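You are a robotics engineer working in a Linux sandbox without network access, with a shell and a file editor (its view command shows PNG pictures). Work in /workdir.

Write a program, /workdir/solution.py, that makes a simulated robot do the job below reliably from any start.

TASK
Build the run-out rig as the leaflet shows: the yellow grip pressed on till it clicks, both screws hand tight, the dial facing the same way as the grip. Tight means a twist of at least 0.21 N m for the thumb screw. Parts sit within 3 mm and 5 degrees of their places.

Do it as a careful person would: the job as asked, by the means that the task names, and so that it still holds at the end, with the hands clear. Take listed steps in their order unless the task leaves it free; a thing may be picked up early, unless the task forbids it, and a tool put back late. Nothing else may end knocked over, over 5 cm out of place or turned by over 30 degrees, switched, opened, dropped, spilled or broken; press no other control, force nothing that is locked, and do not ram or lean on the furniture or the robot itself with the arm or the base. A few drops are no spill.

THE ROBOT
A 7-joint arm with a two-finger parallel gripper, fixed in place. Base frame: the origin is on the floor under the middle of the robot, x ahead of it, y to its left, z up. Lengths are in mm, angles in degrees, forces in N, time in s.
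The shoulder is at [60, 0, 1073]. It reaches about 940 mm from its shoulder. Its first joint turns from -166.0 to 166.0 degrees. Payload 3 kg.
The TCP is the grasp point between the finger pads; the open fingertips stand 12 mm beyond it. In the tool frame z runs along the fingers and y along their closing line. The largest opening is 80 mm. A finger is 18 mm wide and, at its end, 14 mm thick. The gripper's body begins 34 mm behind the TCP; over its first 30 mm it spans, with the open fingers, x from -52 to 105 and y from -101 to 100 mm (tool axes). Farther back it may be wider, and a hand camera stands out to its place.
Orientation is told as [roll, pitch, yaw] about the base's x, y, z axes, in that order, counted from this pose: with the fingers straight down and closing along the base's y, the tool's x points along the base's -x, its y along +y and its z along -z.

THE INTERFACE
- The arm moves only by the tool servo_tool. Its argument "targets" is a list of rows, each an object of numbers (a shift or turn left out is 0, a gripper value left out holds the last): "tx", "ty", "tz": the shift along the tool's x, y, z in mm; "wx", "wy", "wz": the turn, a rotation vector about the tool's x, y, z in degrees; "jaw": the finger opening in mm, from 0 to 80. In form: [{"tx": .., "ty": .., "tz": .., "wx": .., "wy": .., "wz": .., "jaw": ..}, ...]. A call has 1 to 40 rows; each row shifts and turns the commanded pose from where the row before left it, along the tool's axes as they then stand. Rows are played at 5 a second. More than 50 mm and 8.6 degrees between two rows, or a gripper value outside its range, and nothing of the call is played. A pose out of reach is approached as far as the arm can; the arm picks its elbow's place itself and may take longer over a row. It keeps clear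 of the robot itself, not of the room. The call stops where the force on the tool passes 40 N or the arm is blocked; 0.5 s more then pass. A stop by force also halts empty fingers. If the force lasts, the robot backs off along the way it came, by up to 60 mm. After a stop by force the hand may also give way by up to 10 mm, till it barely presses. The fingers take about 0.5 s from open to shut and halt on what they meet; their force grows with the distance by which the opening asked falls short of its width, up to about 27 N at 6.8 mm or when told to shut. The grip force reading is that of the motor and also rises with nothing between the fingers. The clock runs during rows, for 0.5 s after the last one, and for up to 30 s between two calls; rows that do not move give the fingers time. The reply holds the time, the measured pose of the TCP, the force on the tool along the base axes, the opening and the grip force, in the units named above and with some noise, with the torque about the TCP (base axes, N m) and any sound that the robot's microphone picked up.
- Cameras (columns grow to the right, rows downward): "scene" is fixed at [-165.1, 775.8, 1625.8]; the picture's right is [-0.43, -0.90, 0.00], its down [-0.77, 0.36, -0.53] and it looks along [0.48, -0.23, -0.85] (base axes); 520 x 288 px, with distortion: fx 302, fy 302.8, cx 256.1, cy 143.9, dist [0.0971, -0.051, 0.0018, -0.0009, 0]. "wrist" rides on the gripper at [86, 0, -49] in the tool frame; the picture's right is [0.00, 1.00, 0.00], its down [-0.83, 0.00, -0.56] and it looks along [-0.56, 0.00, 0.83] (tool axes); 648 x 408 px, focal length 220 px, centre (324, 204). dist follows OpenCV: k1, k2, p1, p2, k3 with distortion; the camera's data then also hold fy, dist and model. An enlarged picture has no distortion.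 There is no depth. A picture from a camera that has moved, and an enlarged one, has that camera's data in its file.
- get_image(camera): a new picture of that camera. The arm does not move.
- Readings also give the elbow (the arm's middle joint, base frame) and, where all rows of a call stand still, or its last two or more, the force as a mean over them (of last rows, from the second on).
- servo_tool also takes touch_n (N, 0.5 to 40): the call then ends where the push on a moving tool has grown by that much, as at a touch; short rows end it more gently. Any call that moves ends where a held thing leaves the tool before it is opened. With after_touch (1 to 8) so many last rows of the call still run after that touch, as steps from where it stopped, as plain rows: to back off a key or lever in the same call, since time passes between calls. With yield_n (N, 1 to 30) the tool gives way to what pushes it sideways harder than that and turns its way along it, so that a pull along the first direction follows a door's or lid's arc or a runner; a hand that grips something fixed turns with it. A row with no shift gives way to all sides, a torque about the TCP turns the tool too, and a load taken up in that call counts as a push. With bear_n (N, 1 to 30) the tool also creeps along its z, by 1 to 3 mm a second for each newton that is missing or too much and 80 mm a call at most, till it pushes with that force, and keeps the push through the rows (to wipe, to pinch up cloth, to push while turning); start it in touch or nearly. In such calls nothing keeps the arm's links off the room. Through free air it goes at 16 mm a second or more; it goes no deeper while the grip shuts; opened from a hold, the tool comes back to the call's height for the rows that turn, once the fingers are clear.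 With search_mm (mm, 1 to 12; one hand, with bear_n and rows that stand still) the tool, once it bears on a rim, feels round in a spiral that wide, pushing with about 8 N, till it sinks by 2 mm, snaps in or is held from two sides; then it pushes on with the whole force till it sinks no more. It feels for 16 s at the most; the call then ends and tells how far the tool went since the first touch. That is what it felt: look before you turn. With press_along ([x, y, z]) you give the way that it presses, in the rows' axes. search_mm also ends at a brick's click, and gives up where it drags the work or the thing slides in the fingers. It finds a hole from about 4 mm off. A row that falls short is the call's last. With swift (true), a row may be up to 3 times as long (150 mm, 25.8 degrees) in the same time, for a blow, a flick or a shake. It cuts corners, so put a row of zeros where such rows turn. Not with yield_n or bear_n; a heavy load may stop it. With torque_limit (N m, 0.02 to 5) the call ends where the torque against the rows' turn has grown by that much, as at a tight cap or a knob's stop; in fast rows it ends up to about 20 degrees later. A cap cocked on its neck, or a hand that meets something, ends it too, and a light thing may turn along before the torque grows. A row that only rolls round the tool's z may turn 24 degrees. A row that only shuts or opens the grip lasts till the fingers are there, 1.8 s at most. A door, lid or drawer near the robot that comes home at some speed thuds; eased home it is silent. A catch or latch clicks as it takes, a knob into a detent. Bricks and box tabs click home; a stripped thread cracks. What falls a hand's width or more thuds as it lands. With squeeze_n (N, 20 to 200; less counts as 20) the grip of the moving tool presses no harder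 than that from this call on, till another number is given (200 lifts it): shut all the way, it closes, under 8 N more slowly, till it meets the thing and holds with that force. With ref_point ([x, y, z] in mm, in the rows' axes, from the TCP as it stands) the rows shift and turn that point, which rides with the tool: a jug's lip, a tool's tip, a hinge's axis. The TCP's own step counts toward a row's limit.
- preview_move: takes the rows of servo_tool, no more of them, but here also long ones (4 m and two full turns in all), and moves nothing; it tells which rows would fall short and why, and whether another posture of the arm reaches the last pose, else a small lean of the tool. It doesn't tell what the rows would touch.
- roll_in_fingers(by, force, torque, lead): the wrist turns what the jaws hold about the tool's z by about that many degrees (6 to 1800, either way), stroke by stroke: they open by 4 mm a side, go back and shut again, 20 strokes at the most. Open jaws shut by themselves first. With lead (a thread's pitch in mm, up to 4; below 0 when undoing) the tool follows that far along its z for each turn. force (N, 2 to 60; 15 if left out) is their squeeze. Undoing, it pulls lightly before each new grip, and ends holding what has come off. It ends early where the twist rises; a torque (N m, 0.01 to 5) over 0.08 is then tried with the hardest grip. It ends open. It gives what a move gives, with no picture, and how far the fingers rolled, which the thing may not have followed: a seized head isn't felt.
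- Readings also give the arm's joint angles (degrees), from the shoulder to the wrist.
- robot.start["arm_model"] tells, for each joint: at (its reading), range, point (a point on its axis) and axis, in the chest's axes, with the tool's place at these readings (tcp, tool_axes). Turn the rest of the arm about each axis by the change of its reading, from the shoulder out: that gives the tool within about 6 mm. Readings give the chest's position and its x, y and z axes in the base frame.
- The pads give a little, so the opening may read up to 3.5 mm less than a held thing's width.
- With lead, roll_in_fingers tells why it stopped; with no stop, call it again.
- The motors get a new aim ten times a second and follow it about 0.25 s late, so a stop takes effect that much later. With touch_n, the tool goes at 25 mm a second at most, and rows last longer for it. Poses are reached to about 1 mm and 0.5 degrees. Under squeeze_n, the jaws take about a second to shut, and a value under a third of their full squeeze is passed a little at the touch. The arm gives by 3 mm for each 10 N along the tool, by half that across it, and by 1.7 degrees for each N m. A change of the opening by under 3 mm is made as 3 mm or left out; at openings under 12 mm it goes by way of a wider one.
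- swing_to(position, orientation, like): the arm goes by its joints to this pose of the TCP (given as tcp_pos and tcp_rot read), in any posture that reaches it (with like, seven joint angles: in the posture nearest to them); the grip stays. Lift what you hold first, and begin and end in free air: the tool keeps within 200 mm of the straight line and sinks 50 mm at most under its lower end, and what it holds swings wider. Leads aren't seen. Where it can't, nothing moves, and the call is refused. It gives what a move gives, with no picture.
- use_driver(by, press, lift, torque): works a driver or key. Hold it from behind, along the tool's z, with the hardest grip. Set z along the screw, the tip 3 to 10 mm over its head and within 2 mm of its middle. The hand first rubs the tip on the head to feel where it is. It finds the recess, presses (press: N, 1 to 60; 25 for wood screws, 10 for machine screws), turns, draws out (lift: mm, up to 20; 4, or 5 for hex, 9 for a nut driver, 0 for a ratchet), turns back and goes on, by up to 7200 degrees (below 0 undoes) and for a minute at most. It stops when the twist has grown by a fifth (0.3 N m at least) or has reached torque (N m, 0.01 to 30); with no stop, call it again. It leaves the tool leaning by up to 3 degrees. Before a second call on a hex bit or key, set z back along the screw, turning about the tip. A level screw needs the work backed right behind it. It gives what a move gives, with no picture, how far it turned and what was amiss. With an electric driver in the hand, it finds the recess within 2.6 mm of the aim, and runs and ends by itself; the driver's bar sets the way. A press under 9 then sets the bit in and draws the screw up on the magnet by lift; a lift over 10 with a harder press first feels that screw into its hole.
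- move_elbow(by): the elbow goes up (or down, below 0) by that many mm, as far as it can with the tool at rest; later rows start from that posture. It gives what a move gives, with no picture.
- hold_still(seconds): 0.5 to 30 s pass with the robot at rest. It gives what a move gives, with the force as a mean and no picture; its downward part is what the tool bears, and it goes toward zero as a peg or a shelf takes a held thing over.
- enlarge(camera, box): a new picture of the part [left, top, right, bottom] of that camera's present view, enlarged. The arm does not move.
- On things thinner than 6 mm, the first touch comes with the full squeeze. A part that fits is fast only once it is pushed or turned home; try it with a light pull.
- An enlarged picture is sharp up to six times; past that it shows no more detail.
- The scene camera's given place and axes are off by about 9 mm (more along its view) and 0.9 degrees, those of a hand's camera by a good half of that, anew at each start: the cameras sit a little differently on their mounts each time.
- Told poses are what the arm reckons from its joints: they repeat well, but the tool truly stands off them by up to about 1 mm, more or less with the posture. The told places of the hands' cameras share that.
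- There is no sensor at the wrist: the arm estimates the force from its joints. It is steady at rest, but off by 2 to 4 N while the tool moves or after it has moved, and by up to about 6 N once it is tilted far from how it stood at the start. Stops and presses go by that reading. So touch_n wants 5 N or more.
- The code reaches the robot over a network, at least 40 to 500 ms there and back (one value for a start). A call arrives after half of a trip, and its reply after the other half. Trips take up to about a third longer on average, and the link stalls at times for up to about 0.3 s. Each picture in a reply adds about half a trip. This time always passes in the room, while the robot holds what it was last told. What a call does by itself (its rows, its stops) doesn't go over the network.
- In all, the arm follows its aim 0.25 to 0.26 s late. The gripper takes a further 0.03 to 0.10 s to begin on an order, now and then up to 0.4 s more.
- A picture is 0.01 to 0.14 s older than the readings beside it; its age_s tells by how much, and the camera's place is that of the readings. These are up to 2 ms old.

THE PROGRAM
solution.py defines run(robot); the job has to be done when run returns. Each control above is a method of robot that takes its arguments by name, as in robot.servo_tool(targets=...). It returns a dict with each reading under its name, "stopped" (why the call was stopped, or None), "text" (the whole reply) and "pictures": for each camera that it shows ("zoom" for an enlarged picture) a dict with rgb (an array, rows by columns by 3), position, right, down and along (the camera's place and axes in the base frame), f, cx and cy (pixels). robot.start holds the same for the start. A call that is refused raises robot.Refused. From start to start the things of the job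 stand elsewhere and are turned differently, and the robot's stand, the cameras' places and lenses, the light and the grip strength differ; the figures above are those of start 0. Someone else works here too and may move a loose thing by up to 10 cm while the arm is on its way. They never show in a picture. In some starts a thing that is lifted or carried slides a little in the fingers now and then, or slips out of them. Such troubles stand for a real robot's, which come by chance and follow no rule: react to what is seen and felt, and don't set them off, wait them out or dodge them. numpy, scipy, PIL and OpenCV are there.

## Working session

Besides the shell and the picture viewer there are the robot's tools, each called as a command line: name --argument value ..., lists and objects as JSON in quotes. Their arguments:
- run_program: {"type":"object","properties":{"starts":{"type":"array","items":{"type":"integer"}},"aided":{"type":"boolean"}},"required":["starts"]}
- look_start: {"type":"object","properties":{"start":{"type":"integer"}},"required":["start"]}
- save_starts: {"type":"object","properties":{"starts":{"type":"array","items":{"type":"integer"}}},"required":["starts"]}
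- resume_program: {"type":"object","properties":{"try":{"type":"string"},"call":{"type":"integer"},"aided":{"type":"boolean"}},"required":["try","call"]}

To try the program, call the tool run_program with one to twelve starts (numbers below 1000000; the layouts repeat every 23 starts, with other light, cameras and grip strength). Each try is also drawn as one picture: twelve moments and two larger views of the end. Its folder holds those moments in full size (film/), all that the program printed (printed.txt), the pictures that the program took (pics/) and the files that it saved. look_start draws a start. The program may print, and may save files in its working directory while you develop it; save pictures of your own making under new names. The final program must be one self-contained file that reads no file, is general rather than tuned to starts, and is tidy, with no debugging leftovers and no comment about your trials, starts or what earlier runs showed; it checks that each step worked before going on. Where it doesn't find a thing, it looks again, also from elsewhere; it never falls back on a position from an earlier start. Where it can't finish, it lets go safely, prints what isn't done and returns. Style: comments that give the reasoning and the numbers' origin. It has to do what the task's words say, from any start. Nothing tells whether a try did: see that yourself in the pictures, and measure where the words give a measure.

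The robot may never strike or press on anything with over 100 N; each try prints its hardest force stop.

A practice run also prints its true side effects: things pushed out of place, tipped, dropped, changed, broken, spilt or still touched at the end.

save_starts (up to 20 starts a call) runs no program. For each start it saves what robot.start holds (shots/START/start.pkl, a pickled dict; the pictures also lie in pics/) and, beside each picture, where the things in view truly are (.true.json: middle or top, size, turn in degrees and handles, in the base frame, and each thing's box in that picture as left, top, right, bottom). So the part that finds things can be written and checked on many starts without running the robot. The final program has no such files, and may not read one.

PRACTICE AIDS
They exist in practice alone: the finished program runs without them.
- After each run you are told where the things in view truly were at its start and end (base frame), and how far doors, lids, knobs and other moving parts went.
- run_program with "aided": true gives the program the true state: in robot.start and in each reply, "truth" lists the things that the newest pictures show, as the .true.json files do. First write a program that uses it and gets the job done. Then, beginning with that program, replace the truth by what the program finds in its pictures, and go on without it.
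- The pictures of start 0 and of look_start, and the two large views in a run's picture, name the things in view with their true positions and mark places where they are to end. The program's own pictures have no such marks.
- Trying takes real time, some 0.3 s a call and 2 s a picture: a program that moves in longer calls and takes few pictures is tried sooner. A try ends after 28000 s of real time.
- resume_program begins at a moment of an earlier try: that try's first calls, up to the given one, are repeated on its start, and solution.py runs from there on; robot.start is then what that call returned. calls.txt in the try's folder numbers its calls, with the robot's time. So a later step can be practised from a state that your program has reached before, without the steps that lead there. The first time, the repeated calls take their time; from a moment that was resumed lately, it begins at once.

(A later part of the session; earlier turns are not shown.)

```bash
cd /workdir; cat src/e_scene.py
```

```text
# ---------------------------------------------------------------- the things on the table

def nearest_views(views, point):
    """The three views that have a point nearest to their middle."""
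    return sorted(views, key=lambda v: np.abs((v.project(point) - v.centre) / v.size).max())[:3]


def ranked(found):
    return sorted(found, key=lambda pair: -pair[0])


class Thing:
    """One part or fixture. pose is None while its place is unknown; seat is its pose on the
    base once it is fitted, and home where it stood before it was nudged."""

    def __init__(self, kind, pose=None):
        self.kind, self.pose, self.seat, self.home = kind, pose, None, None

    @property
    def middle(self):
        return carry(self.pose, self.kind.middle)

    def distance(self, point):
        return np.linalg.norm(carry(self.pose, self.kind.bulk) - point, axis=1).min()


class Relief:
    """The height of the tallest thing over each square millimetre of the table."""

    LOW, SIZE = (-500, -700), (2000, 1800)

    def __init__(self, things):
        self.height = np.full(self.SIZE, TABLE, np.float32)
        self.grown = {0: self.height}
        for thing in things:
            for normals, offsets, corners in thing.kind.solids:
                normals = normals @ thing.pose[:3, :3].T
                offsets = offsets + normals @ thing.pose[:3, 3] + 0.3     # half a cell, so that no rim is missed
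                cells = self.cells(carry(thing.pose, corners))
                (i0, j0), (i1, j1) = np.min(cells, 1), np.max(cells, 1) + 1
                i, j = np.mgrid[i0:i1, j0:j1]
                rise = np.where(np.abs(normals[:, 2]) < 1e-6, 1e-6, normals[:, 2])
                z = (offsets - (np.dstack([j, i]) + self.LOW) @ normals[:, :2].T) / rise
                top, bottom = z[..., rise > 0].min(-1), z[..., rise < 0].max(-1)
                patch = self.height[i0:i1, j0:j1]
                patch[:] = np.maximum(patch, np.where(top > bottom, top - 0.3, TABLE))

    def cells(self, points):
        j, i = ((points[..., k] + (0.5 - self.LOW[k])).astype(np.int32) for k in (0, 1))
        return np.clip(i, 0, self.SIZE[0] - 1), np.clip(j, 0, self.SIZE[1] - 1)

    def under(self, points, within=0):
        """The greatest height within so many mm sideways of each point."""
        if within not in self.grown:
            form = cv2.MORPH_ELLIPSE if within < 10 else cv2.MORPH_RECT
            self.grown[within] = cv2.dilate(self.height, cv2.getStructuringElement(form, (2 * within + 1,) * 2))
        return self.grown[within][self.cells(points)]

    def room(self, poses, skin, within):
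        """For each pose, how high a body stays over all that is within so many mm of it sideways."""
        rooms = [np.zeros(0)]
        for k in range(0, len(poses), 200):
            points = carry_all(poses[k:k + 200], skin)
            rooms.append((points[..., 2] - self.under(points, within)).min(1))
        return np.concatenate(rooms)


class Scene:
    """What is known of the table and the things on it."""

    def __init__(self):
        # Large things come first: they hide and carry the small ones.
        self.things = [Thing(kind) for kind in (LEAFLET, BASE, WHITE_BLOCK, BLACK_BLOCK, BRIDGE, DIAL, STOP, GRIP,
                                                BUSH, PILLAR, PILLAR, BAR, VEE, VEE, SCREW, SCREW)]
        self.base, self.tones, self.outline = self.all(BASE)[0], None, None

    def all(self, kind):
        return [t for t in self.things if t.kind is kind]

    def known(self, *left_out):
        return [t for t in self.things if t.pose is not None and t not in left_out]

    def blockers(self, *left_out):
        return [(t.kind, t.pose) for t in self.known(*left_out)]

    def loose(self, *left_out):
        """The known things that can be gripped and aren't yet part of the rig."""
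        return [t for t in self.known(*left_out) if t.seat is None and t.kind.holds]

    def riders(self, thing):
        """The loose things that stand on or in this one."""
        relief = Relief([thing])
        return [t for t in self.loose(thing) if relief.under(t.middle, 3) > TABLE + 1 and t.middle[2] > thing.middle[2] + 8]

    @contextmanager
    def supposing(self, poses):
        """Lets things stand at other poses for a while, or (with None) be gone."""
        real = {thing: thing.pose for thing in poses}
        try:
            for thing in poses:
                thing.pose = poses[thing]
            yield
        finally:
            for thing in poses:
                thing.pose = real[thing]

    def learn_table(self, views):
        """The table's tones, which follow the light and the camera's cast, and its outline."""
        tones = np.vstack([view.tones[::4, ::4].reshape(-1, 3) for view in views])
        self.tones = np.median(tones[np.abs(tones[:, 1] - np.percentile(tones[:, 1], 85)) < 0.06], 0)
        cells = np.dstack([*np.mgrid[-500:1300:5, -700:1300:5], np.full((360, 400), TABLE)])
        green = seen = 0
        for view in views:
            pixels = view.project(cells)
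            inside = view.inside(pixels)
            green, seen = green + inside * view.sample(view.coloured("table", self.tones), pixels) / 255, seen + inside
        solid = cv2.morphologyEx((green > 0.7 * seen).astype(np.uint8), cv2.MORPH_OPEN, np.ones((5, 5)))
        self.outline = cv2.convexHull(cells[solid > 0, :2].astype(np.float32))[:, 0]

    def inset(self, points):
        """How far points lie inside the table's outline."""
        inward = unit((np.roll(self.outline, -1, 0) - self.outline) @ [[0, 1], [-1, 0]])
        return (points[..., :2] @ inward.T - (self.outline * inward).sum(1)).min(-1)

    def guesses(self, thing, views, rest, relief, on_top):
        """Rough poses in one way of lying, with scores: a search over places and headings."""
        kind, blockers = thing.kind, self.blockers(thing)
        core = carry(rest, kind.core)
        rest = shift(-core[0], -core[1]) @ rest
        step = np.clip(kind.radius / 14, 3, 15)
        low, high = self.outline.min(0), self.outline.max(0)
        cells = np.mgrid[low[0]:high[0]:step, low[1]:high[1]:step].reshape(2, -1).T
        cells = np.c_[cells, relief.under(cells)]
        cells = cells[((cells[:, 2] > TABLE + 1) == on_top) & (cells[:, 2] < TABLE + 45)]
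        spots = cells + core[2] * Z
        share = np.array([view.sample(view.coloured(kind.colour, self.tones, 11), view.project(spots))
                          * view.inside(view.project(spots), 8) for view in views]) / 255
        keep = np.flatnonzero(share.max(0) > 0.4)
        keep = keep[self.inset(cells[keep]) > 12 - kind.radius / 3]
        seen = np.array([view.unhidden(spots[keep], blockers) for view in views]).reshape(len(views), -1)
        cells = cells[keep[(share[:, keep] * seen).sum(0) > 0.3 * np.maximum(seen.sum(0), 1)]]

        upright = abs(rest[2, 2]) > 0.99
        headings = [0] if upright and not kind.period else np.arange(0, kind.period if upright else 360, 12)
        tiles = np.unique(np.floor(cells[:, :2] / (30 * step)), axis=0, return_inverse=True)[1].ravel()
        out = []
        for tile in np.unique(tiles):
            places = cells[tiles == tile]
            middle = places.mean(0)
            near = nearest_views(views, middle)
            scores = np.array([[1, 0.5, 0.6] @ self.scores(kind, shift(*middle) @ turn(Z, yaw) @ rest,
                                                           places - middle, near[:2], step) for yaw in headings])
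            for _ in range(2):
                k, i = np.unravel_index(scores.argmax(), scores.shape)
                out.append((scores[k, i], shift(*places[i]) @ turn(Z, headings[k]) @ rest, step))
                scores[:, np.linalg.norm(places - places[i], axis=1) < 6 * step] = 0
        return [g for g in out if g[0] > 0]

    def narrow(self, kind, T, views, step):
        """A rough pose, improved on ever finer grids."""
        swing = 6.0
        while step > 2:
            step = min(step / 2, 6)
            offsets = step * np.mgrid[-8:9, -8:9, 0:1].reshape(3, -1).T
            poses = [about(carry(T, kind.middle), turn(Z, k * swing)) @ T for k in (0, -0.5, 0.5, -1, 1)]
            scores = np.array([[1, 0.1, 0.3] @ self.scores(kind, P, offsets, views, step) for P in poses])
            k, i = np.unravel_index((scores - 1e-3 * np.linalg.norm(offsets, axis=1)).argmax(), scores.shape)
            T, swing = shift(*offsets[i]) @ poses[k], swing / 2
        return T

    def scores(self, kind, T, offsets, views, step, blockers=()):
        """For the part at T, moved by each offset: the shares of its edges that show within
        about step mm, of its bulk that has its colour, and of its surroundings that are table."""
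        corners = carry(T, kind.corners)
        ways = np.linspace(0, 2 * np.pi, 12, endpoint=False)
        ways = (3 + 1.5 * step) * np.c_[np.cos(ways), np.sin(ways)]
        rim = cv2.convexHull((corners[:, None, :2] + ways).reshape(-1, 2).astype(np.float32))[:, 0]
        rim = np.vstack([rim, rim[:1]])
        run = np.r_[0, np.cumsum(np.linalg.norm(np.diff(rim, axis=0), axis=1))]
        marks = np.linspace(0, run[-1], 40, endpoint=False)
        halo = np.c_[np.interp(marks, run, rim[:, 0]), np.interp(marks, run, rim[:, 1]), np.full(40, TABLE)]
        bulk = carry(T, kind.bulk)
        sums, counts = np.outer([0, 0, 3.0], np.ones(len(offsets))), np.full((3, len(offsets)), 5.0)
        for view in views:
            scale = view.f / np.linalg.norm(T[:3, 3] - view.eye)
            points, _, normals = (a[::1 + len(a) // 80] for a in view.edges(kind, T, blockers))
            layer = np.round(np.arctan2(normals[:, 1], normals[:, 0]) * 8 / np.pi).astype(int) % 8
            tests = ((points, view.directed(int(np.ceil(0.6 * step * scale))), layer),
                     (bulk[view.unhidden(bulk, blockers)], view.coloured(kind.colour, self.tones)),
                     (halo[view.unhidden(halo, [(kind, T), *blockers])], view.coloured("table", self.tones)))
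            for k, (cloud, image, *index) in enumerate(tests):
                pixels = view.project(cloud + offsets[:, None])
                inside = view.inside(pixels)
                sums[k] += (view.sample(image, pixels, *index) * inside).sum(1) / 255
                counts[k] += inside.sum(1)
        return sums / counts

    def clashes(self, thing, T):
        """Whether the thing at T would stand inside another one."""
        points = carry(T, thing.kind.bulk)
        return any(kind.contains(carry(inv(pose), points), -1).mean() > 0.25 for kind, pose in self.blockers(thing))

    def search(self, thing, views, thorough=False):
        """Poses that the thing may have, as (merit, fit), the likeliest first.

        A thorough search also tries its unusual ways of lying and the tops of flat things.
        """
        kind, blockers = thing.kind, self.blockers(thing)
        relief = Relief(t for t in self.known(thing) if t.kind in (LEAFLET, BASE, BRIDGE, *HOLDERS))
        cases = itertools.product(kind.rests, (False, True)) if thorough else [(kind.rests[0], False)]
        guesses = [g for rest, on_top in cases for g in self.guesses(thing, views, rest, relief, on_top)]
        guesses = [g for g in sorted(guesses, key=lambda g: -g[0]) if not self.clashes(thing, g[1])][:5]
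        if kind in (BASE, *HOLDERS):    # only pins and holes tell their sides apart
            guesses = [(score, T @ turn(Z, a), step) for score, T, step in guesses[:2]
                       for a in range(0, 360, 90 if kind is BASE else 180)]
        return self.rate(thing, [self.narrow(kind, T, nearest_views(views, T[:3, 3]), step)
                                 for _, T, step in guesses], views)

    def rate(self, thing, poses, views):
        """Fits the thing from each pose; gives (merit, fit) pairs, the best first."""
        kind, blockers, found = thing.kind, self.blockers(thing), []
        for T in poses:
            near = [v for v in views if v.inside(v.project(carry(T, kind.bulk))).mean() > 0.1]
            result = fit(kind, T, near, [5, 5, 0.5, 0.05, 0.05, 5], 2.5, blockers)
            _, colour, clear = self.scores(kind, result.pose, np.zeros((1, 3)), near, 2.5, blockers)[:, 0]
            found.append(((result.support + result.proof) / 2 + 0.3 * colour + 0.3 * clear, result))
        return ranked(found)
```

```bash
cd /workdir; cat src/f_reach.py src/g_plan.py
```

```text
# ---------------------------------------------------------------- the arm's reach and room

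TOOL_DOWN = frame(-X, Y, -Z)
CAMERA = shift(86, 0, -48.5) @ turn((-26.83, -26.81, 87.07), 1.0)     # in the tool frame, as drawn
FRAME = np.array([648.0, 408.0])                                      # its picture's size

# The hand in the tool frame, as far as it was seen in pictures of it.
HAND = Shape("hand").block((-22, 22), (-102, 102), (-60, -34)).block((-31, 31), (-102, 102), (-110, -58))
HAND.block((-53, -28), (-18, 18), (-83, -46)).rod(45, -170, -110).block((-30, 30), (-89, 89), (-152, -110))
HAND.solid([(96, -49), (73, -62), (28, -88), (28, -102), (88, -86), (111, -70)], -14, 14, FACING_FRONT)
FINGER = Shape("finger").block((-9, 9), (0, 14.5), (-35, 10.5)).block((-11, 11), (12, 26), (-35, -20))
HAND_SKIN, FINGER_SKIN = HAND.skin(12), FINGER.skin(4)


def finger_poses(tool, width):
    return [tool @ turn(Z, a) @ shift(y=width / 2) for a in (0, 180)]


def finger_room(relief, poses, widths, within):
    rooms = []
    for side in (1, -1):
        finger = poses.copy()
        finger[:, :3, 3] += side * np.reshape(widths, (-1, 1)) / 2 * poses[:, :3, 1]
        rooms.append(relief.room(finger, FINGER_SKIN * (1, side, 1), within))
    return np.minimum(*rooms)


def dot(a, b):
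    return (a * b).sum(-1, keepdims=True)


class Linkage:
    """The arm's geometry, taken from the robot's own model of it."""

    def __init__(self, start):
        model = start["arm_model"]
        point, axis = np.array(model["point"]), np.array(model["axis"])
        self.shoulder = point[1] + start["chest position"]
        self.limits = np.array(model["range"], float)
        self.upper = (point[3] - point[1]) @ axis[2]
        self.fore = (point[5] - point[3]) @ axis[4]
        self.crank = np.linalg.norm(point[3] - point[1] - self.upper * axis[2])     # the elbow's offset
        self.tool = (model["tcp"] - point[5]) @ axis[6]
        self.side = np.linalg.norm(model["tcp"] - point[5] - self.tool * axis[6])   # the wrist's offset

    def forward(self, q):
        """Tool poses for rows of joint angles, and the middles of balls that cover the arm."""
        frames = [np.eye(3)]
        for k, axis in enumerate("zyzyzyz"):
            frames.append(frames[-1] @ Rotation.from_euler(axis, q[:, k:k + 1], degrees=True).as_matrix())
        upper, fore, hand = frames[3], frames[4], frames[6]
        elbow = self.shoulder + upper @ (self.crank, 0, self.upper)
        wrist = elbow + fore @ (-self.crank, 0, self.fore)
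        poses = np.tile(np.eye(4), (len(q), 1, 1))
        poses[:, :3, :3], poses[:, :3, 3] = frames[7], wrist + hand @ (-self.side, 0, self.tool)
        balls = [wrist + hand @ p for p in [(0, 0, 0), (0, 65, 0), (0, -65, 0), (-self.side, 0, 0)]]
        balls += [wrist + s * (elbow - wrist) + side * hand[..., 1] for s in (0.3, 0.6, 1) for side in (-40, 40)]
        return poses, np.stack(balls, 1)

    def inverse(self, poses):
        """The easiest elbow-up posture for each tool pose, and its strain (inf: out of reach).

        With the last joint's angle given, the others follow in closed form; it is tried in steps.
        """
        q7 = np.arange(self.limits[6, 0] + 16, self.limits[6, 1] - 15, 5.0)[:, None]
        x, y, z, tcp = np.moveaxis(poses[:, None, :3], -1, 0)
        c, s = np.cos(np.radians(q7)), np.sin(np.radians(q7))
        axis6 = x * s + y * c
        span = tcp - self.tool * z + self.side * (x * c - y * s) - self.shoulder
        far, way = np.linalg.norm(span, axis=-1, keepdims=True), unit(span)
        a, b = np.hypot(self.upper, self.crank), np.hypot(self.fore, self.crank)
        bend = np.arccos(np.clip((far ** 2 - a * a - b * b) / (2 * a * b), -1, 1))
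        q4 = bend + np.arctan2(self.crank, self.upper) + np.arctan2(self.crank, self.fore)
        dip = np.arcsin(a * np.sin(bend) / far) + np.arctan2(self.crank, self.fore)
        across = axis6 - dot(axis6, way) * way
        sway = -dot(axis6, way) / np.tan(dip) / (np.linalg.norm(across, axis=-1, keepdims=True) + 1e-9)
        lower = unit(np.cross(way, across))
        sag = sway * unit(across) - np.sign(lower[..., 2:]) * np.sqrt(np.clip(1 - sway ** 2, 0, 1)) * lower
        axis5, axis4 = way * np.cos(dip) + sag * np.sin(dip), np.cross(way, sag)
        axis3 = axis5 * np.cos(q4) - np.cross(axis4, axis5) * np.sin(q4)
        lean = np.where(dot(axis3, np.cross(axis4, Z)) < 0, -1, 1)
        ahead = unit(lean * axis3 * (1, 1, 0))

        def turned(first, second, axis):
            return np.arctan2(dot(np.cross(first, second), axis), dot(first, second))

        q = np.degrees(np.concatenate([np.arctan2(ahead[..., 1:2], ahead[..., :1]),
                                       lean * np.arccos(np.clip(axis3[..., 2:], -1, 1)),
                                       turned(np.cross(Z, ahead), axis4, axis3), q4, turned(axis4, axis6, axis5),
                                       turned(axis5, z, axis6), np.radians(q7) + 0 * q4], -1))
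        room = np.minimum(q - self.limits[:, 0], self.limits[:, 1] - q)
        bend = np.degrees(bend[..., 0])
        # Strain grows with a swung-out elbow, a twisted or straight wrist, a joint near its end
        # and an arm near its full stretch.
        strain = (5 * axis4[..., 2] ** 2 + (q[..., 2] / 120) ** 2 + (q[..., 4] / 130) ** 2
                  + 3 * np.clip(1 - q[..., 5] / 22, 0, 1.5) ** 2
                  + 2 * np.square(np.clip(1 - room / 25, 0, 1)).sum(-1) + 3 * np.clip(1 - bend / 40, 0, 1) ** 2)
        strain[(np.abs(sway[..., 0]) > 1) | (room.min(-1) < 6) | (bend < 11) | (np.abs(axis4[..., 2]) > 0.7)] = np.inf
        best = np.arange(len(poses)), strain.argmin(1)
        return q[best], strain[best]

    def arm_room(self, relief, q):
        balls = self.forward(q)[1]
        return (balls[..., 2] - np.maximum(relief.under(balls, 45) + 65, relief.under(balls, 70) + 40)).min(1)

    def cost(self, relief, poses, widths):
        """What it costs to come straight down to each pose with the fingers open round widths.

        Gives the costs (inf: impossible) and the widest gap beside each finger that keeps room.
        """
        costs, gaps = np.full(len(poses), np.inf), np.zeros(len(poses))
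        todo = np.flatnonzero((poses[:, 2, 2] < -0.3) & (np.abs(poses[:, 2, 1]) < 0.3))
        todo = todo[carry_all(poses[todo], np.vstack([HAND.corners, FINGER.corners]))[..., 2].min(1) > TABLE]
        todo = todo[finger_room(relief, poses[todo], widths[todo] + 5, 1) > 0.8]
        todo = todo[relief.room(poses[todo], HAND_SKIN, 6) > 4]
        poses, widths = poses[todo], widths[todo]
        q, strain = self.inverse(poses)
        arm_room = self.arm_room(relief, q) if len(q) else strain
        strain = np.where(arm_room < 10, np.inf, strain + self.inverse(shift(z=70) @ poses)[1])
        tight = 1.0 * (relief.room(poses, HAND_SKIN, 14) < 9) + 1.0 * (arm_room < 40)
        gap, pinch = np.full(len(todo), 2.5), np.full(len(todo), 2.5)
        for side, within, price in ((3.5, 2, 1.2), (5, 3, 0.4), (9, 4, 0)):
            clear = finger_room(relief, poses, widths + 2 * side, within) > 0.8
            gap[clear], pinch[clear] = side, price
        # Upright fingers that close on a level line grip and press most truly.
        posture = 2.5 * (1 + poses[:, 2, 2]) + 8 * np.abs(poses[:, 2, 1])
        costs[todo], gaps[todo] = 0.5 * strain + tight + pinch + posture, gap
        return costs, gaps


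# ---------------------------------------------------------------- choosing grasps

class Transfer:
    """One carry: the tool's pose in the part, the part's width there, its goal, and the opening to let go with."""

    def __init__(self, grasp, width, goal, release, final, cost):
        self.grasp, self.width, self.goal, self.release = grasp, width, goal, min(80.0, release)
        self.final, self.cost = final, cost


class Planner:
    """Finds the next carry of a part, by way of a free spot on the table if one grasp can't do."""

    REGRASP = 3.0       # what setting a part down and taking it anew costs, on the scale of Linkage.cost

    def __init__(self, linkage, scene):
        self.linkage, self.scene = linkage, scene

    def relief(self, thing, pose):
        return Relief([*self.scene.known(thing), Thing(thing.kind, pose)])

    def options(self, thing, poses, run_up=None):
        """For each grasp: the least cost over these equivalent poses, that pose, and the finger gap."""
        grasps, widths, _ = thing.kind.grasps
        relief, widths = self.relief(thing, poses[0]), np.tile(widths, len(poses))
        tools = (poses[:, None] @ grasps).reshape(-1, 4, 4)
        costs, gaps = self.linkage.cost(relief, tools, widths)
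        if run_up is not None:
            ok = np.isfinite(costs)
            costs[ok] = np.maximum(costs[ok], self.linkage.cost(relief, shift(*run_up) @ tools[ok], widths[ok])[0])
        best = costs.reshape(len(poses), -1).argmin(0)
        pick = best * len(grasps) + np.arange(len(grasps))
        return costs[pick], poses[best], gaps[pick]

    def seatings(self, thing, seats, run_up):
        """The options at the part's seats, without the grasps that can't fit it."""
        kind = thing.kind
        grasps, _, penalties = kind.grasps
        each = [self.options(thing, kind.twins(seat), run_up) for seat, _ in seats]
        costs = np.array([cost + extra for (cost, _, _), (_, extra) in zip(each, seats)])
        best = costs.argmin(0), np.arange(len(grasps))
        cost = np.where(penalties < SPARE, costs[best], np.inf)
        way_in = np.array([seats[0][0]] + ([] if run_up is None else [shift(*run_up) @ seats[0][0]]))
        if Relief(self.scene.loose(thing)).room(way_in, kind.skin(4), 3).min() < 3:
            cost += np.inf
        if kind in (SCREW, DIAL):
            # The camera has to see the long tip past the head, yet not square from the side,
            # whence it can't tell how far off the tip is.
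            sight = np.degrees(np.arccos(unit((grasps @ CAMERA)[:, :3, 3])[:, 2]))
            cost += np.where(sight < 25, np.inf, np.clip(sight - 60, 0, None) / 15)
        if kind is BAR:     # it shouldn't point straight at the camera
            cost += np.clip(30 - np.linalg.norm((grasps @ CAMERA)[:, :2, 3], axis=1), 0, None) / 10
        return cost, np.array([e[1] for e in each])[best], np.array([e[2] for e in each])[best]

    def free_spot(self, thing):
        """A place on the table that is easy to reach and far from everything else."""
        relief = Relief(self.scene.known(thing))
        free = cv2.distanceTransform((relief.height < TABLE + 1).astype(np.uint8), cv2.DIST_L2, 5)
        low, high = self.scene.outline.min(0), self.scene.outline.max(0)
        spots = np.mgrid[low[0]:high[0]:10, low[1]:high[1]:10, TABLE:TABLE + 1].reshape(3, -1).T
        room = np.minimum(np.minimum(free[relief.cells(spots)], self.scene.inset(spots) + 10), 140)
        far = np.linalg.norm((spots - self.linkage.shoulder)[:, :2], axis=1)
        away = np.linalg.norm(spots - self.scene.base.middle, axis=1)
        return spots[(room - 0.3 * np.clip(np.abs(far - 570) - 70, 0, None) - 0.06 * away).argmax()]

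    def stages(self, thing):
        """The ways to lay the part on a free spot, each as its equivalent poses."""
        kind, spot = thing.kind, self.free_spot(thing)
        places = [shift(*spot) @ turn(Z, heading(spot - self.linkage.shoulder))]
        if kind is BAR:     # slanting fingertips reach below it, so it is let go just over the table
            places = [shift(z=5) @ places[0]]
        if kind in (GRIP, BUSH, STOP, VEE):     # these are so low that the hand can turn them only on a raised place
            places += [block.pose @ shift(x, 0, height) for block in self.scene.known()
                       for holder, x, height in ((BLACK_BLOCK, -42, 42), (BLACK_BLOCK, 28, 42), (WHITE_BLOCK, -49, 30))
                       if block.kind is holder]
        for place, rest in itertools.product(places, kind.rests):
            upright = abs(rest[2, 2]) > 0.99
            for yaw in [0] if upright and not kind.period else range(0, kind.period if upright else 360, 90):
                yield kind.twins(place @ turn(Z, yaw) @ rest, 45 if upright else 180)

    def transfer(self, thing, seats, run_up=None):
        """The first carry of the cheapest way to one of the seats, given as (pose, extra cost).

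        With no seats, it is a carry to a free spot.
        """
        grasps, widths, penalties = thing.kind.grasps

        def link(a, b):
            return (a[0] + b[0] + penalties).min()

        start, goal = self.options(thing, thing.kind.twins(thing.pose)), None
        if np.isinf(start[0].min()):
            return None
        if seats:
            goal = self.seatings(thing, seats, run_up)
            ends, togo = [goal], [0.0]
            if link(start, goal) > start[0].min() + goal[0].min() + self.REGRASP + 0.5:
                stages = [self.options(thing, poses) for poses in self.stages(thing)]
                once = [self.REGRASP + link(stage, goal) for stage in stages]
                twice = [self.REGRASP + min(link(a, b) + c for b, c in zip(stages, once)) for a in stages]
                ends, togo = ends + stages, togo + list(np.minimum(once, twice))
        else:
            ends = [self.options(thing, poses) for poses in self.stages(thing)]
            togo = [0.0] * len(ends)
        totals = [link(start, end) + rest for end, rest in zip(ends, togo)]
        if np.isinf(min(totals)):
            return None
        end = ends[np.argmin(totals)]
        k = (start[0] + end[0] + penalties).argmin()
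        twin = inv(thing.pose) @ start[1][k]
        return Transfer(twin @ grasps[k], widths[k], end[1][k] @ inv(twin), widths[k] + 2 * end[2][k], end is goal,
                        min(totals))

    def hindrance(self, part, seats, run_up):
        """The carry that gets out of the way what keeps a part from being fitted, as (thing, transfer)."""
        scene, spots = self.scene, (part.middle, seats[0][0][:3, 3])

        def is_free():
            return self.transfer(part, seats, run_up) is not None

        neighbours = sorted(scene.loose(part), key=lambda t: min(map(t.distance, spots)))[:6]
        for k, other in enumerate(neighbours):
            gone = dict.fromkeys(t for t in neighbours[:k] if t.kind not in HOLDERS and t.kind is not BAR)
            with scene.supposing({**gone, other: None}):
                if not is_free():
                    continue
            spot = min(spots, key=other.distance)
            for thing in [other] + [t for t in scene.loose() if t.kind in HOLDERS and other in scene.riders(t)]:
                plan = self.nudge(thing, other, spot, gone, is_free) if thing.kind in HOLDERS else self.transfer(thing, [])
                if plan:
                    return thing, plan
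        return None

    def nudge(self, block, offender, spot, gone, is_free):
        """A drag of a holder block that takes the offender (itself or a rider) far enough from a spot.

        A block has to end within 50 mm and 30 degrees of where it stood.
        """
        scene, (grasps, widths, penalties) = self.scene, block.kind.grasps
        train, block.home = [block, *scene.riders(block)], block.pose if block.home is None else block.home
        relief, skin = Relief(scene.known(*train)), block.kind.skin(6) + Z
        goals = [about(carry(block.home, block.kind.middle), shift(*carry(turn(Z, way), 40 * X)) @ turn(Z, yaw)) @ block.home
                 for way in range(0, 360, 30) for yaw in (0, -10, 10, -20, 20)]
        goals = [G for G in goals if relief.room(np.array([between(block.pose, G, s) for s in (0.5, 1)]), skin, 3).min() > 0]
        points = carry(inv(block.pose) @ offender.pose, offender.kind.bulk)
        goals.sort(key=lambda G: -np.linalg.norm(carry(G, points) - spot, axis=1).min())
        start = self.options(block, block.pose[None])
        for goal in goals[:10]:
            with scene.supposing({t: goal @ inv(block.pose) @ t.pose for t in train}):
                end = self.options(block, goal[None])
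                costs = start[0] + end[0] + penalties
                with scene.supposing(gone):
                    if np.isfinite(costs.min()) and is_free():
                        k = costs.argmin()
                        return Transfer(grasps[k], widths[k], goal, widths[k] + 2 * end[2][k], False, costs[k])
        return None

    def resting_place(self, thing, held, width):
        """A pose on a free spot in which to lay a part down just as it is held; None if there is none."""
        spot, best = self.free_spot(thing), (np.inf, None)
        relief = Relief(self.scene.known(thing))
        for rest in thing.kind.rests:
            poses = np.array([shift(*spot) @ turn(Z, yaw) @ T for yaw in range(0, 360, 20)
                              for T in thing.kind.twins(rest, 10)])
            costs = self.linkage.cost(relief, shift(z=3) @ poses @ inv(held), np.full(len(poses), width))[0]
            best = min(best, (costs.min(), poses[costs.argmin()]), key=lambda b: b[0])
        return best[1]

    def twist(self, thing, grasps, width, swing):
        """The best of the grasps from which the hand can swing over a range of angles about the part's z axis."""
        turns = np.array([thing.pose @ turn(Z, a) for a in np.linspace(*swing, 1 + int(np.ceil(np.ptp(swing) / 12)))])
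        poses = (turns @ np.array(grasps)[:, None]).reshape(-1, 4, 4)
        costs = self.linkage.cost(Relief(self.scene.known(thing)), poses, np.full(len(poses), width))[0]
        costs = costs.reshape(len(grasps), -1).max(1)
        q7 = self.linkage.inverse(poses)[0][:, 6].reshape(len(grasps), -1)
        costs[(np.abs(np.diff(q7)) > 90).any(1)] = np.inf       # it would pass the last joint's end
        return grasps[costs.argmin()] if np.isfinite(costs.min()) else None
```

```bash
cd /workdir; cat src/h_arm.py src/i_find.py
```

```text
# ---------------------------------------------------------------- moving and looking

class Setback(Exception):
    """A step went wrong in a way that a fresh look and another attempt may mend."""


class Load:
    """A thing in the fingers: its pose in the tool frame and the opening that it was gripped at."""

    def __init__(self, thing, pose, width):
        self.thing, self.kind, self.pose, self.width = thing, thing.kind, pose, width


class Arm:
    """The robot's controls in terms of poses."""

    def __init__(self, robot):
        self.robot, self.linkage = robot, Linkage(robot.start)
        self.mount_fix, self.load = np.eye(4), None
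        self.read(robot.start)

    def read(self, reply, aims=()):
        """Takes in a reply; gives the reason if the call was stopped.

        Rows count from the commanded pose, which the tool lags behind. It is the one of aims
        that is nearest to the tool, unless the tool has left them all.
        """
        self.reply, self.width = reply, reply["width"]
        self.joints, self.force = np.array(reply["joint angles"], float), np.array(reply["force"], float)
        self.pose = shift(*reply["tcp_pos"])
        self.pose[:3, :3] = Rotation.from_euler("xyz", reply["tcp_rot"], degrees=True).as_matrix() @ TOOL_DOWN[:3, :3]
        self.aim = min(aims, key=lambda T: np.linalg.norm((T - self.pose)[:3, 3]), default=self.pose)
        if not near(self.aim, self.pose, 5 + 0.7 * np.linalg.norm(self.force), 2.5):
            self.aim = self.pose
        if self.load and self.width < 2:
            name, self.load = self.load.kind.name, None
            raise Setback(f"the {name} has slipped out of the fingers")
        return reply["stopped"]

    def move(self, *poses, step=45.0, rest=0, **options):
        """Goes straight from pose to pose at step mm a row; gives the reason if it was stopped."""
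        path = [self.aim]
        for pose in poses:
            first, d = path[-1], to_six(inv(path[-1]) @ pose)
            n = int(max(np.linalg.norm(d[:3]) / step, np.linalg.norm(d[3:]) / min(8, 1 + step / 3))) + 1
            path += [between(first, pose, (k + 1) / n) for k in range(n)]
        path += [path[-1]] * rest
        for k in range(0, len(path) - 1, 40):
            legs = list(zip(path[k:k + 40], path[k + 1:k + 41]))
            rows = [dict(zip(("tx", "ty", "tz", "wx", "wy", "wz"), to_six(inv(a) @ b).tolist())) for a, b in legs]
            reply = self.robot.servo_tool(targets=rows, **options)
            if reply["stopped"]:
                return self.read(reply, [between(a, b, s) for a, b in legs for s in np.linspace(0, 1, 16)])
            self.read(reply, [legs[-1][1]])
        return None

    def home_in(self, goal, way, marks, tip=(0, 0, 0)):
        """Nears the goal along a direction, halting at each of the marks (mm short of it).

        The joints stick, so the tool lags by up to 2 mm. That changes little along a straight
        line, and is steered out at a tip in the tool frame. Gives the pose to aim for from here on.
        """
        aim, pushes = goal, []
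        for mark in marks:
            stopped = self.move(shift(*-mark * way) @ aim, step=8, touch_n=10)
            pushes.append(-self.force @ way)
            if stopped or pushes[-1] > pushes[0] + 9:
                raise Setback("the hand has met something")
            aim = shift(*0.6 * (carry(goal, tip) - mark * way - carry(self.pose, tip))) @ aim
        return aim

    def rise(self, height, step=12):
        return self.move(shift(z=height) @ self.aim, step=step)

    def jaws(self, width):
        self.read(self.robot.servo_tool(targets=[{"jaw": float(np.clip(width, 0, 80))}]), [self.aim])

    def polar(self, T, q7):
        """A pose as reach, bearing, height, lean (two numbers) and spin, unwound as the last joint is."""
        out = T[:3, 3] - self.linkage.shoulder
        local = turn(Z, -heading(out)) @ T
        lean = swing_onto(-Z, local[:3, 2])
        spin = heading((inv(lean @ TOOL_DOWN) @ local)[:3, 0])
        return np.r_[np.hypot(*out[:2]), heading(out), T[2, 3], rotvec(lean)[:2], q7 + (spin - q7 + 180) % 360 - 180]

    def unpolar(self, p):
        return (shift(*self.linkage.shoulder[:2]) @ turn(Z, p[1]) @ shift(p[0], 0, p[2]) @ turn((p[3], p[4], 0), 1.0)
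                @ TOOL_DOWN @ turn(Z, p[5]))

    def route(self, goal, q7, relief):
        """A way to the goal: straight up, round the shoulder high enough over everything, straight down."""
        first, last = self.polar(self.aim, self.joints[6]), self.polar(goal, q7)
        span = np.abs(last - first) * (1, np.radians(max(first[0], last[0])), 1, 5.5, 5.5, 5.5)
        s = np.linspace(0, 1, int(np.linalg.norm(span) / 40) + 3)[:, None]
        skin = [HAND_SKIN, *(carry(T, FINGER_SKIN) for T in finger_poses(np.eye(4), self.width))]
        skin = np.vstack(skin + ([carry(self.load.pose, self.load.kind.skin(6))] if self.load else []))
        routes = []
        for inward in (0, 70, 140, 220, 300):
            track = first + s * (last - first)
            track[:, 0] -= np.minimum(inward * np.sin(np.pi * s[:, 0]) ** 0.7, np.maximum(track[:, 0] - 330, 0))
            poses = np.array([self.unpolar(p) for p in track])
            # The rows cut corners and a load may hang askew, hence 25 mm all round.
            need = np.maximum(25 - relief.room(poses, skin, 25), 0)
            need = np.maximum(need, 30 - self.linkage.arm_room(relief, self.linkage.inverse(poses)[0]))
            need = np.max([need, np.r_[need[1:], 0], np.r_[0, need[:-1]]], 0)
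            need[[0, -1]] = np.minimum(need[[0, -1]], 150)
            poses[:, 2, 3] += np.minimum(np.maximum.accumulate(need), np.maximum.accumulate(need[::-1])[::-1])
            beyond = np.isinf(self.linkage.inverse(poses)[1]).sum()
            routes.append((300 * beyond + need.max() + 0.5 * inward, poses))
            if not beyond and need.max() < 60:
                break
        return min(routes, key=lambda r: r[0])[1]

    def travel(self, goal, relief, slack=8):
        """Goes through free air to within slack mm of a pose, in the posture that was planned for it."""
        (q,), _ = self.linkage.inverse(goal[None])
        for attempt in range(2):
            stopped = self.move(*self.route(goal, q[6], relief), goal)
            if not stopped:
                break
            if self.load or attempt:
                raise Setback(f"stopped on the way ({stopped})")
        # The arm picks its elbow's place itself and may wind up till it falls short. A swing by
        # the joints undoes that, but needs headroom.
        headroom = np.clip(TABLE + 330 - goal[2, 3], 0, 130)
        if not near(goal, self.pose, 8, 3) or np.abs(self.joints - q).max() > (80 if headroom else 30):
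            if headroom:
                self.rise(headroom, step=30)
            self.swing(shift(z=headroom) @ goal)
            if headroom:
                self.move(goal, step=30, touch_n=15)
        if not near(self.aim, self.pose, 2, 0.5):       # stops leave the commanded pose a little uncertain
            self.aim = self.pose
        if not near(goal, self.pose, slack, slack / 2):
            raise Setback("the arm falls short of its goal")

    def swing(self, goal):
        """Goes by the joints to a pose, if the robot finds a way."""
        angles = Rotation.from_matrix((goal @ TOOL_DOWN)[:3, :3]).as_euler("xyz", degrees=True)
        like = self.linkage.inverse(goal[None])[0][0]
        with suppress(self.robot.Refused):
            reply = self.robot.swing_to(position=goal[:3, 3].tolist(), orientation=angles.tolist(), like=like.tolist())
            self.read(reply, [goal])

    def picture(self, box):
        """An enlarged picture of a part of the wrist camera's view."""
        picture = self.robot.enlarge(camera="wrist", box=[int(round(b)) for b in box])["pictures"]["zoom"]
        view = View(picture, self.mount_fix, [(FINGER, T) for T in finger_poses(self.pose, self.width)])
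        view.told[:3, 3] = self.pose[:3, 3] + view.told[:3, :3] @ -inv(CAMERA)[:3, 3]
        view.pose, view.tool = view.told @ self.mount_fix, self.pose
        return view

    def close_up(self, points, margin=12.0):
        """The most enlarged picture that holds these points, with a margin in mm."""
        p = carry(inv(self.pose @ CAMERA @ self.mount_fix), points)
        depth = np.maximum(p[:, 2:], 30)
        low, high = (((p[:, :2] + side * margin) / depth * 220 + FRAME / 2) for side in (-1, 1))
        low, high = np.clip(low.min(0), 0, FRAME), np.clip(high.max(0), 0, FRAME)
        half = FRAME / 2 * np.clip(((high - low) / FRAME).max(), 1 / 5, 1)
        middle = np.clip((low + high) / 2, half, FRAME - half)
        return self.picture([*(middle - half), *(middle + half)])


# ---------------------------------------------------------------- keeping track of the things

class Lookout:
    """Finds the things with the wrist camera and keeps the scene up to date."""

    def __init__(self, arm, scene):
        self.arm, self.scene = arm, scene
        self.views = []

    def relief(self, *left_out):
        return Relief(self.scene.known(*left_out))

    def sweep(self, bearings, pitch, reach):
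        """Pictures of the table from 430 mm above it, where the hand passes over all that stands on it."""
        camera = self.arm.robot.start["pictures"]["scene"]
        work = camera["position"] + camera["along"] * (TABLE - camera["position"][2]) / camera["along"][2]
        shoulder, views = self.arm.linkage.shoulder, []
        for bearing in heading(work - shoulder) + np.array(bearings):
            eye = shift(*shoulder[:2]) @ turn(Z, bearing) @ shift(reach, 0, TABLE + 430)
            self.arm.travel(eye @ turn(Y, pitch) @ TOOL_DOWN @ shift(*-CAMERA[:3, 3]), self.relief(), 200)
            views.append(self.arm.picture([110, 0, 538, 270]))      # the part that the fingers leave free
        return views

    def survey(self, wide=False):
        """Pictures of the work area, which is where the fixed camera looks."""
        if wide:
            return self.sweep((70, 25, -25, -70), 18, 340) + self.sweep((-70, -35, -10, 10, 35, 70), 4, 640)
        return self.sweep((38, 0, -38), 16, 380) + self.sweep((-42, -21, 0, 21, 42), 8, 610)

    def vantage(self, points, distance, earlier=(), left_out=()):
        """Goes to a pose from which the points are seen well, and otherwise than in earlier views."""
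        middle, relief = points.mean(0), self.relief()
        poses = np.array([shift(*middle) @ turn(Z, yaw) @ turn(Y, pitch) @ TOOL_DOWN @ CAMERA @ shift(z=-far) @ inv(CAMERA)
                          for yaw in range(0, 360, 15) for pitch in (-20, 0, 20) for far in distance * np.array([1, 1.3, 1.7, 2.3])])
        eyes = (poses @ CAMERA)[:, :3, 3]
        q, strain = self.arm.linkage.inverse(poses)
        room = np.min([relief.room(poses, HAND_SKIN, 25), self.arm.linkage.arm_room(relief, q),
                       finger_room(relief, poses, self.arm.width, 25)], 0)
        rays = eyes[:, None, None] + np.linspace(0, 0.8, 30)[:, None, None] * (points[::1 + len(points) // 12] - eyes[:, None, None])
        hidden = (rays[..., 2] < self.relief(*left_out).under(rays)).any(1).mean(1)
        cost = (np.where(room > 20, 0.5 * strain, np.inf) + 6 * hidden + 2 * np.linalg.norm(eyes - middle, axis=1) / distance
                + np.abs(q[:, 6] - self.arm.joints[6]) / 150 + 6 * (1 + poses[:, 2, 2]))
        for view in earlier:
            cost += 6 * np.clip(unit(eyes - middle) @ unit(view.eye - middle) - 0.7, 0, 1) / 0.3
        if np.isinf(cost.min()):
            raise Setback("no place to look from")
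        self.arm.travel(poses[cost.argmin()], relief, 40)

    def calibrate(self):
        """Finds how the wrist camera sits on its mount, from pictures of the base plate from all round."""
        base, tried, views, fits = self.scene.base, [], [], []
        while len(views) < 5 and len(tried) < 8:
            self.vantage(carry(base.pose, BASE.bulk), 210, tried, [base])
            view = self.arm.close_up(carry(base.pose, BASE.corners), 25)
            tried.append(view)
            # Till then the plate may seem higher or lower than it is by more than one fit bridges.
            starts = [self.scene.narrow(BASE, shift(z=dz) @ base.pose, [view], 10) for dz in (0, -7, 7, -14, 14)]
            best = max((fit(BASE, T @ turn(Z, a), [view], [5, 5, 8, 0.6, 0.6, 2], 4)
                        for T in starts for a in range(0, 360, 90)), key=lambda f: f.support)
            if best.support > 0.65:
                views, fits = [*views, view], [*fits, best]
        if len(views) < 3:
            raise Setback("the base plate is not seen clearly")
        for _ in range(2):
            self.arm.mount_fix, base.pose, _ = solve_mount(views, fits, BASE)
            for view in views + self.views:
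                view.pose = view.told @ self.arm.mount_fix
            fits = [fit(BASE, base.pose, [view], [3, 3, 3, 0.6, 0.6, 1], 1.5) for view in views]

    def place(self, thing, views):
        """Searches the views for the thing and notes its pose if it is there."""
        scene, block = self.scene, self.scene.all(WHITE_BLOCK)[0]
        thing.pose, found = None, []
        if thing.kind is BAR and block.pose is not None:
            found = [(merit + 0.2, f) for merit, f in scene.rate(thing, [block.pose @ shift(BAR_HOLE, 0, 4)], views)]
        for thorough in (False, True):
            if not found or found[0][0] < 1.1:
                found = ranked(found + scene.search(thing, views, thorough))
        if found and found[0][0] > 0.85 and found[0][1].support > 0.45:
            thing.pose = found[0][1].pose
        return thing.pose is not None

    def take_stock(self):
        """Finds the table and the large things, calibrates the camera on the base, then finds the parts."""
        for wide in (False, True):
            self.views = self.views * wide + self.survey(wide)
            self.scene.learn_table(self.views)
            if all([self.place(thing, self.views) for thing in self.scene.things[:4]]):
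                break
        if self.scene.base.pose is None:
            raise Setback("the base plate is not found")
        self.calibrate()
        self.scene.learn_table(self.views)
        for thing in self.scene.things:
            if thing is not self.scene.base:
                self.place(thing, self.views)

    def refresh(self, wide):
        """Looks over the table anew: keeps what still lies where it was, and searches for the rest."""
        scene, base = self.scene, self.scene.base
        views = self.survey() + (self.survey(True) if wide else [])
        seated = [t for t in scene.things if t.seat is not None]
        for thing in scene.known(*seated):
            (merit, found), = scene.rate(thing, [thing.pose], views)
            if merit < 0.95 or not near(found.pose, thing.pose, 3, 4):
                for lost in [thing] + seated * (thing is base):
                    lost.pose = None
        for thing in scene.things:
            if thing.pose is None and thing.seat is None:
                self.place(thing, views)
            if thing is base and base.pose is not None:
                for part in seated:
                    part.pose = base.pose @ part.seat

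    def confirm(self, thing):
        """Refits a thing and its neighbours in a close-up; looks from elsewhere too till no doubt is left."""
        scene, kind, first, views = self.scene, thing.kind, thing.pose, []
        for attempt in range(4):
            if attempt:
                self.vantage(carry(thing.pose, kind.bulk), 170, views, [thing])
            view = self.arm.close_up(carry(thing.pose, kind.corners), 40)
            views = [*views[-1:], view]
            # It may have been moved, or lie in another way than it seemed to from afar.
            poses = [thing.pose, scene.narrow(kind, thing.pose, views, 5)] + [first] * bool(attempt)
            merit, found = ranked(scene.rate(thing, poses, views) + scene.search(thing, views, True))[0]
            lead = np.inf
            if kind in (STOP, GRIP, PILLAR, BAR, VEE):      # their two ends look much alike
                (_, other), = scene.rate(thing, [found.pose @ about(kind.middle, OVER)], views)
                lead = abs(found.evidence - other.evidence)
                found = max(found, other, key=lambda f: f.evidence + 5 * (f.pose[:3, 2] @ thing.pose[:3, 2] > 0))
            pose = max(kind.twins(found.pose, 1), key=lambda T: (T * thing.pose)[:3, :3].sum())
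            settled = (near(pose @ shift(*kind.middle), thing.pose @ shift(*kind.middle), 8, 15)
                       and found.proof > (FAIR if attempt else SURE) and (lead > 5 or attempt > 1))
            thing.pose = pose
            if settled or merit < 0.6:
                break
        if not settled:
            thing.pose = None
            raise Setback(f"the {kind.name} is no longer where it was")
        for other in scene.known(thing, scene.base):
            if other.seat is None:
                (merit, found), = scene.rate(other, [other.pose], [view])
                if found.proof > SURE and found.count > 60:
                    other.pose = found.pose

    def measure(self, kind, starts, doubt, blockers, **options):
        """Fits a thing in a close-up, from the expected pose and from any further starts.

        Gives the best fit, the share of the thing's bulk that has its colour, and the view.
        """
        view = self.arm.close_up(carry_all(np.array(starts), kind.corners).reshape(-1, 3))
        fits = [fit(kind, T, [view], doubt, 3, blockers, **options) for T in starts]
        best = max(fits, key=lambda f: f.proof + 0.03 * (f is fits[0]))
        return best, self.scene.scores(kind, best.pose, np.zeros((1, 3)), [view], 2.5, blockers)[1, 0], view
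```

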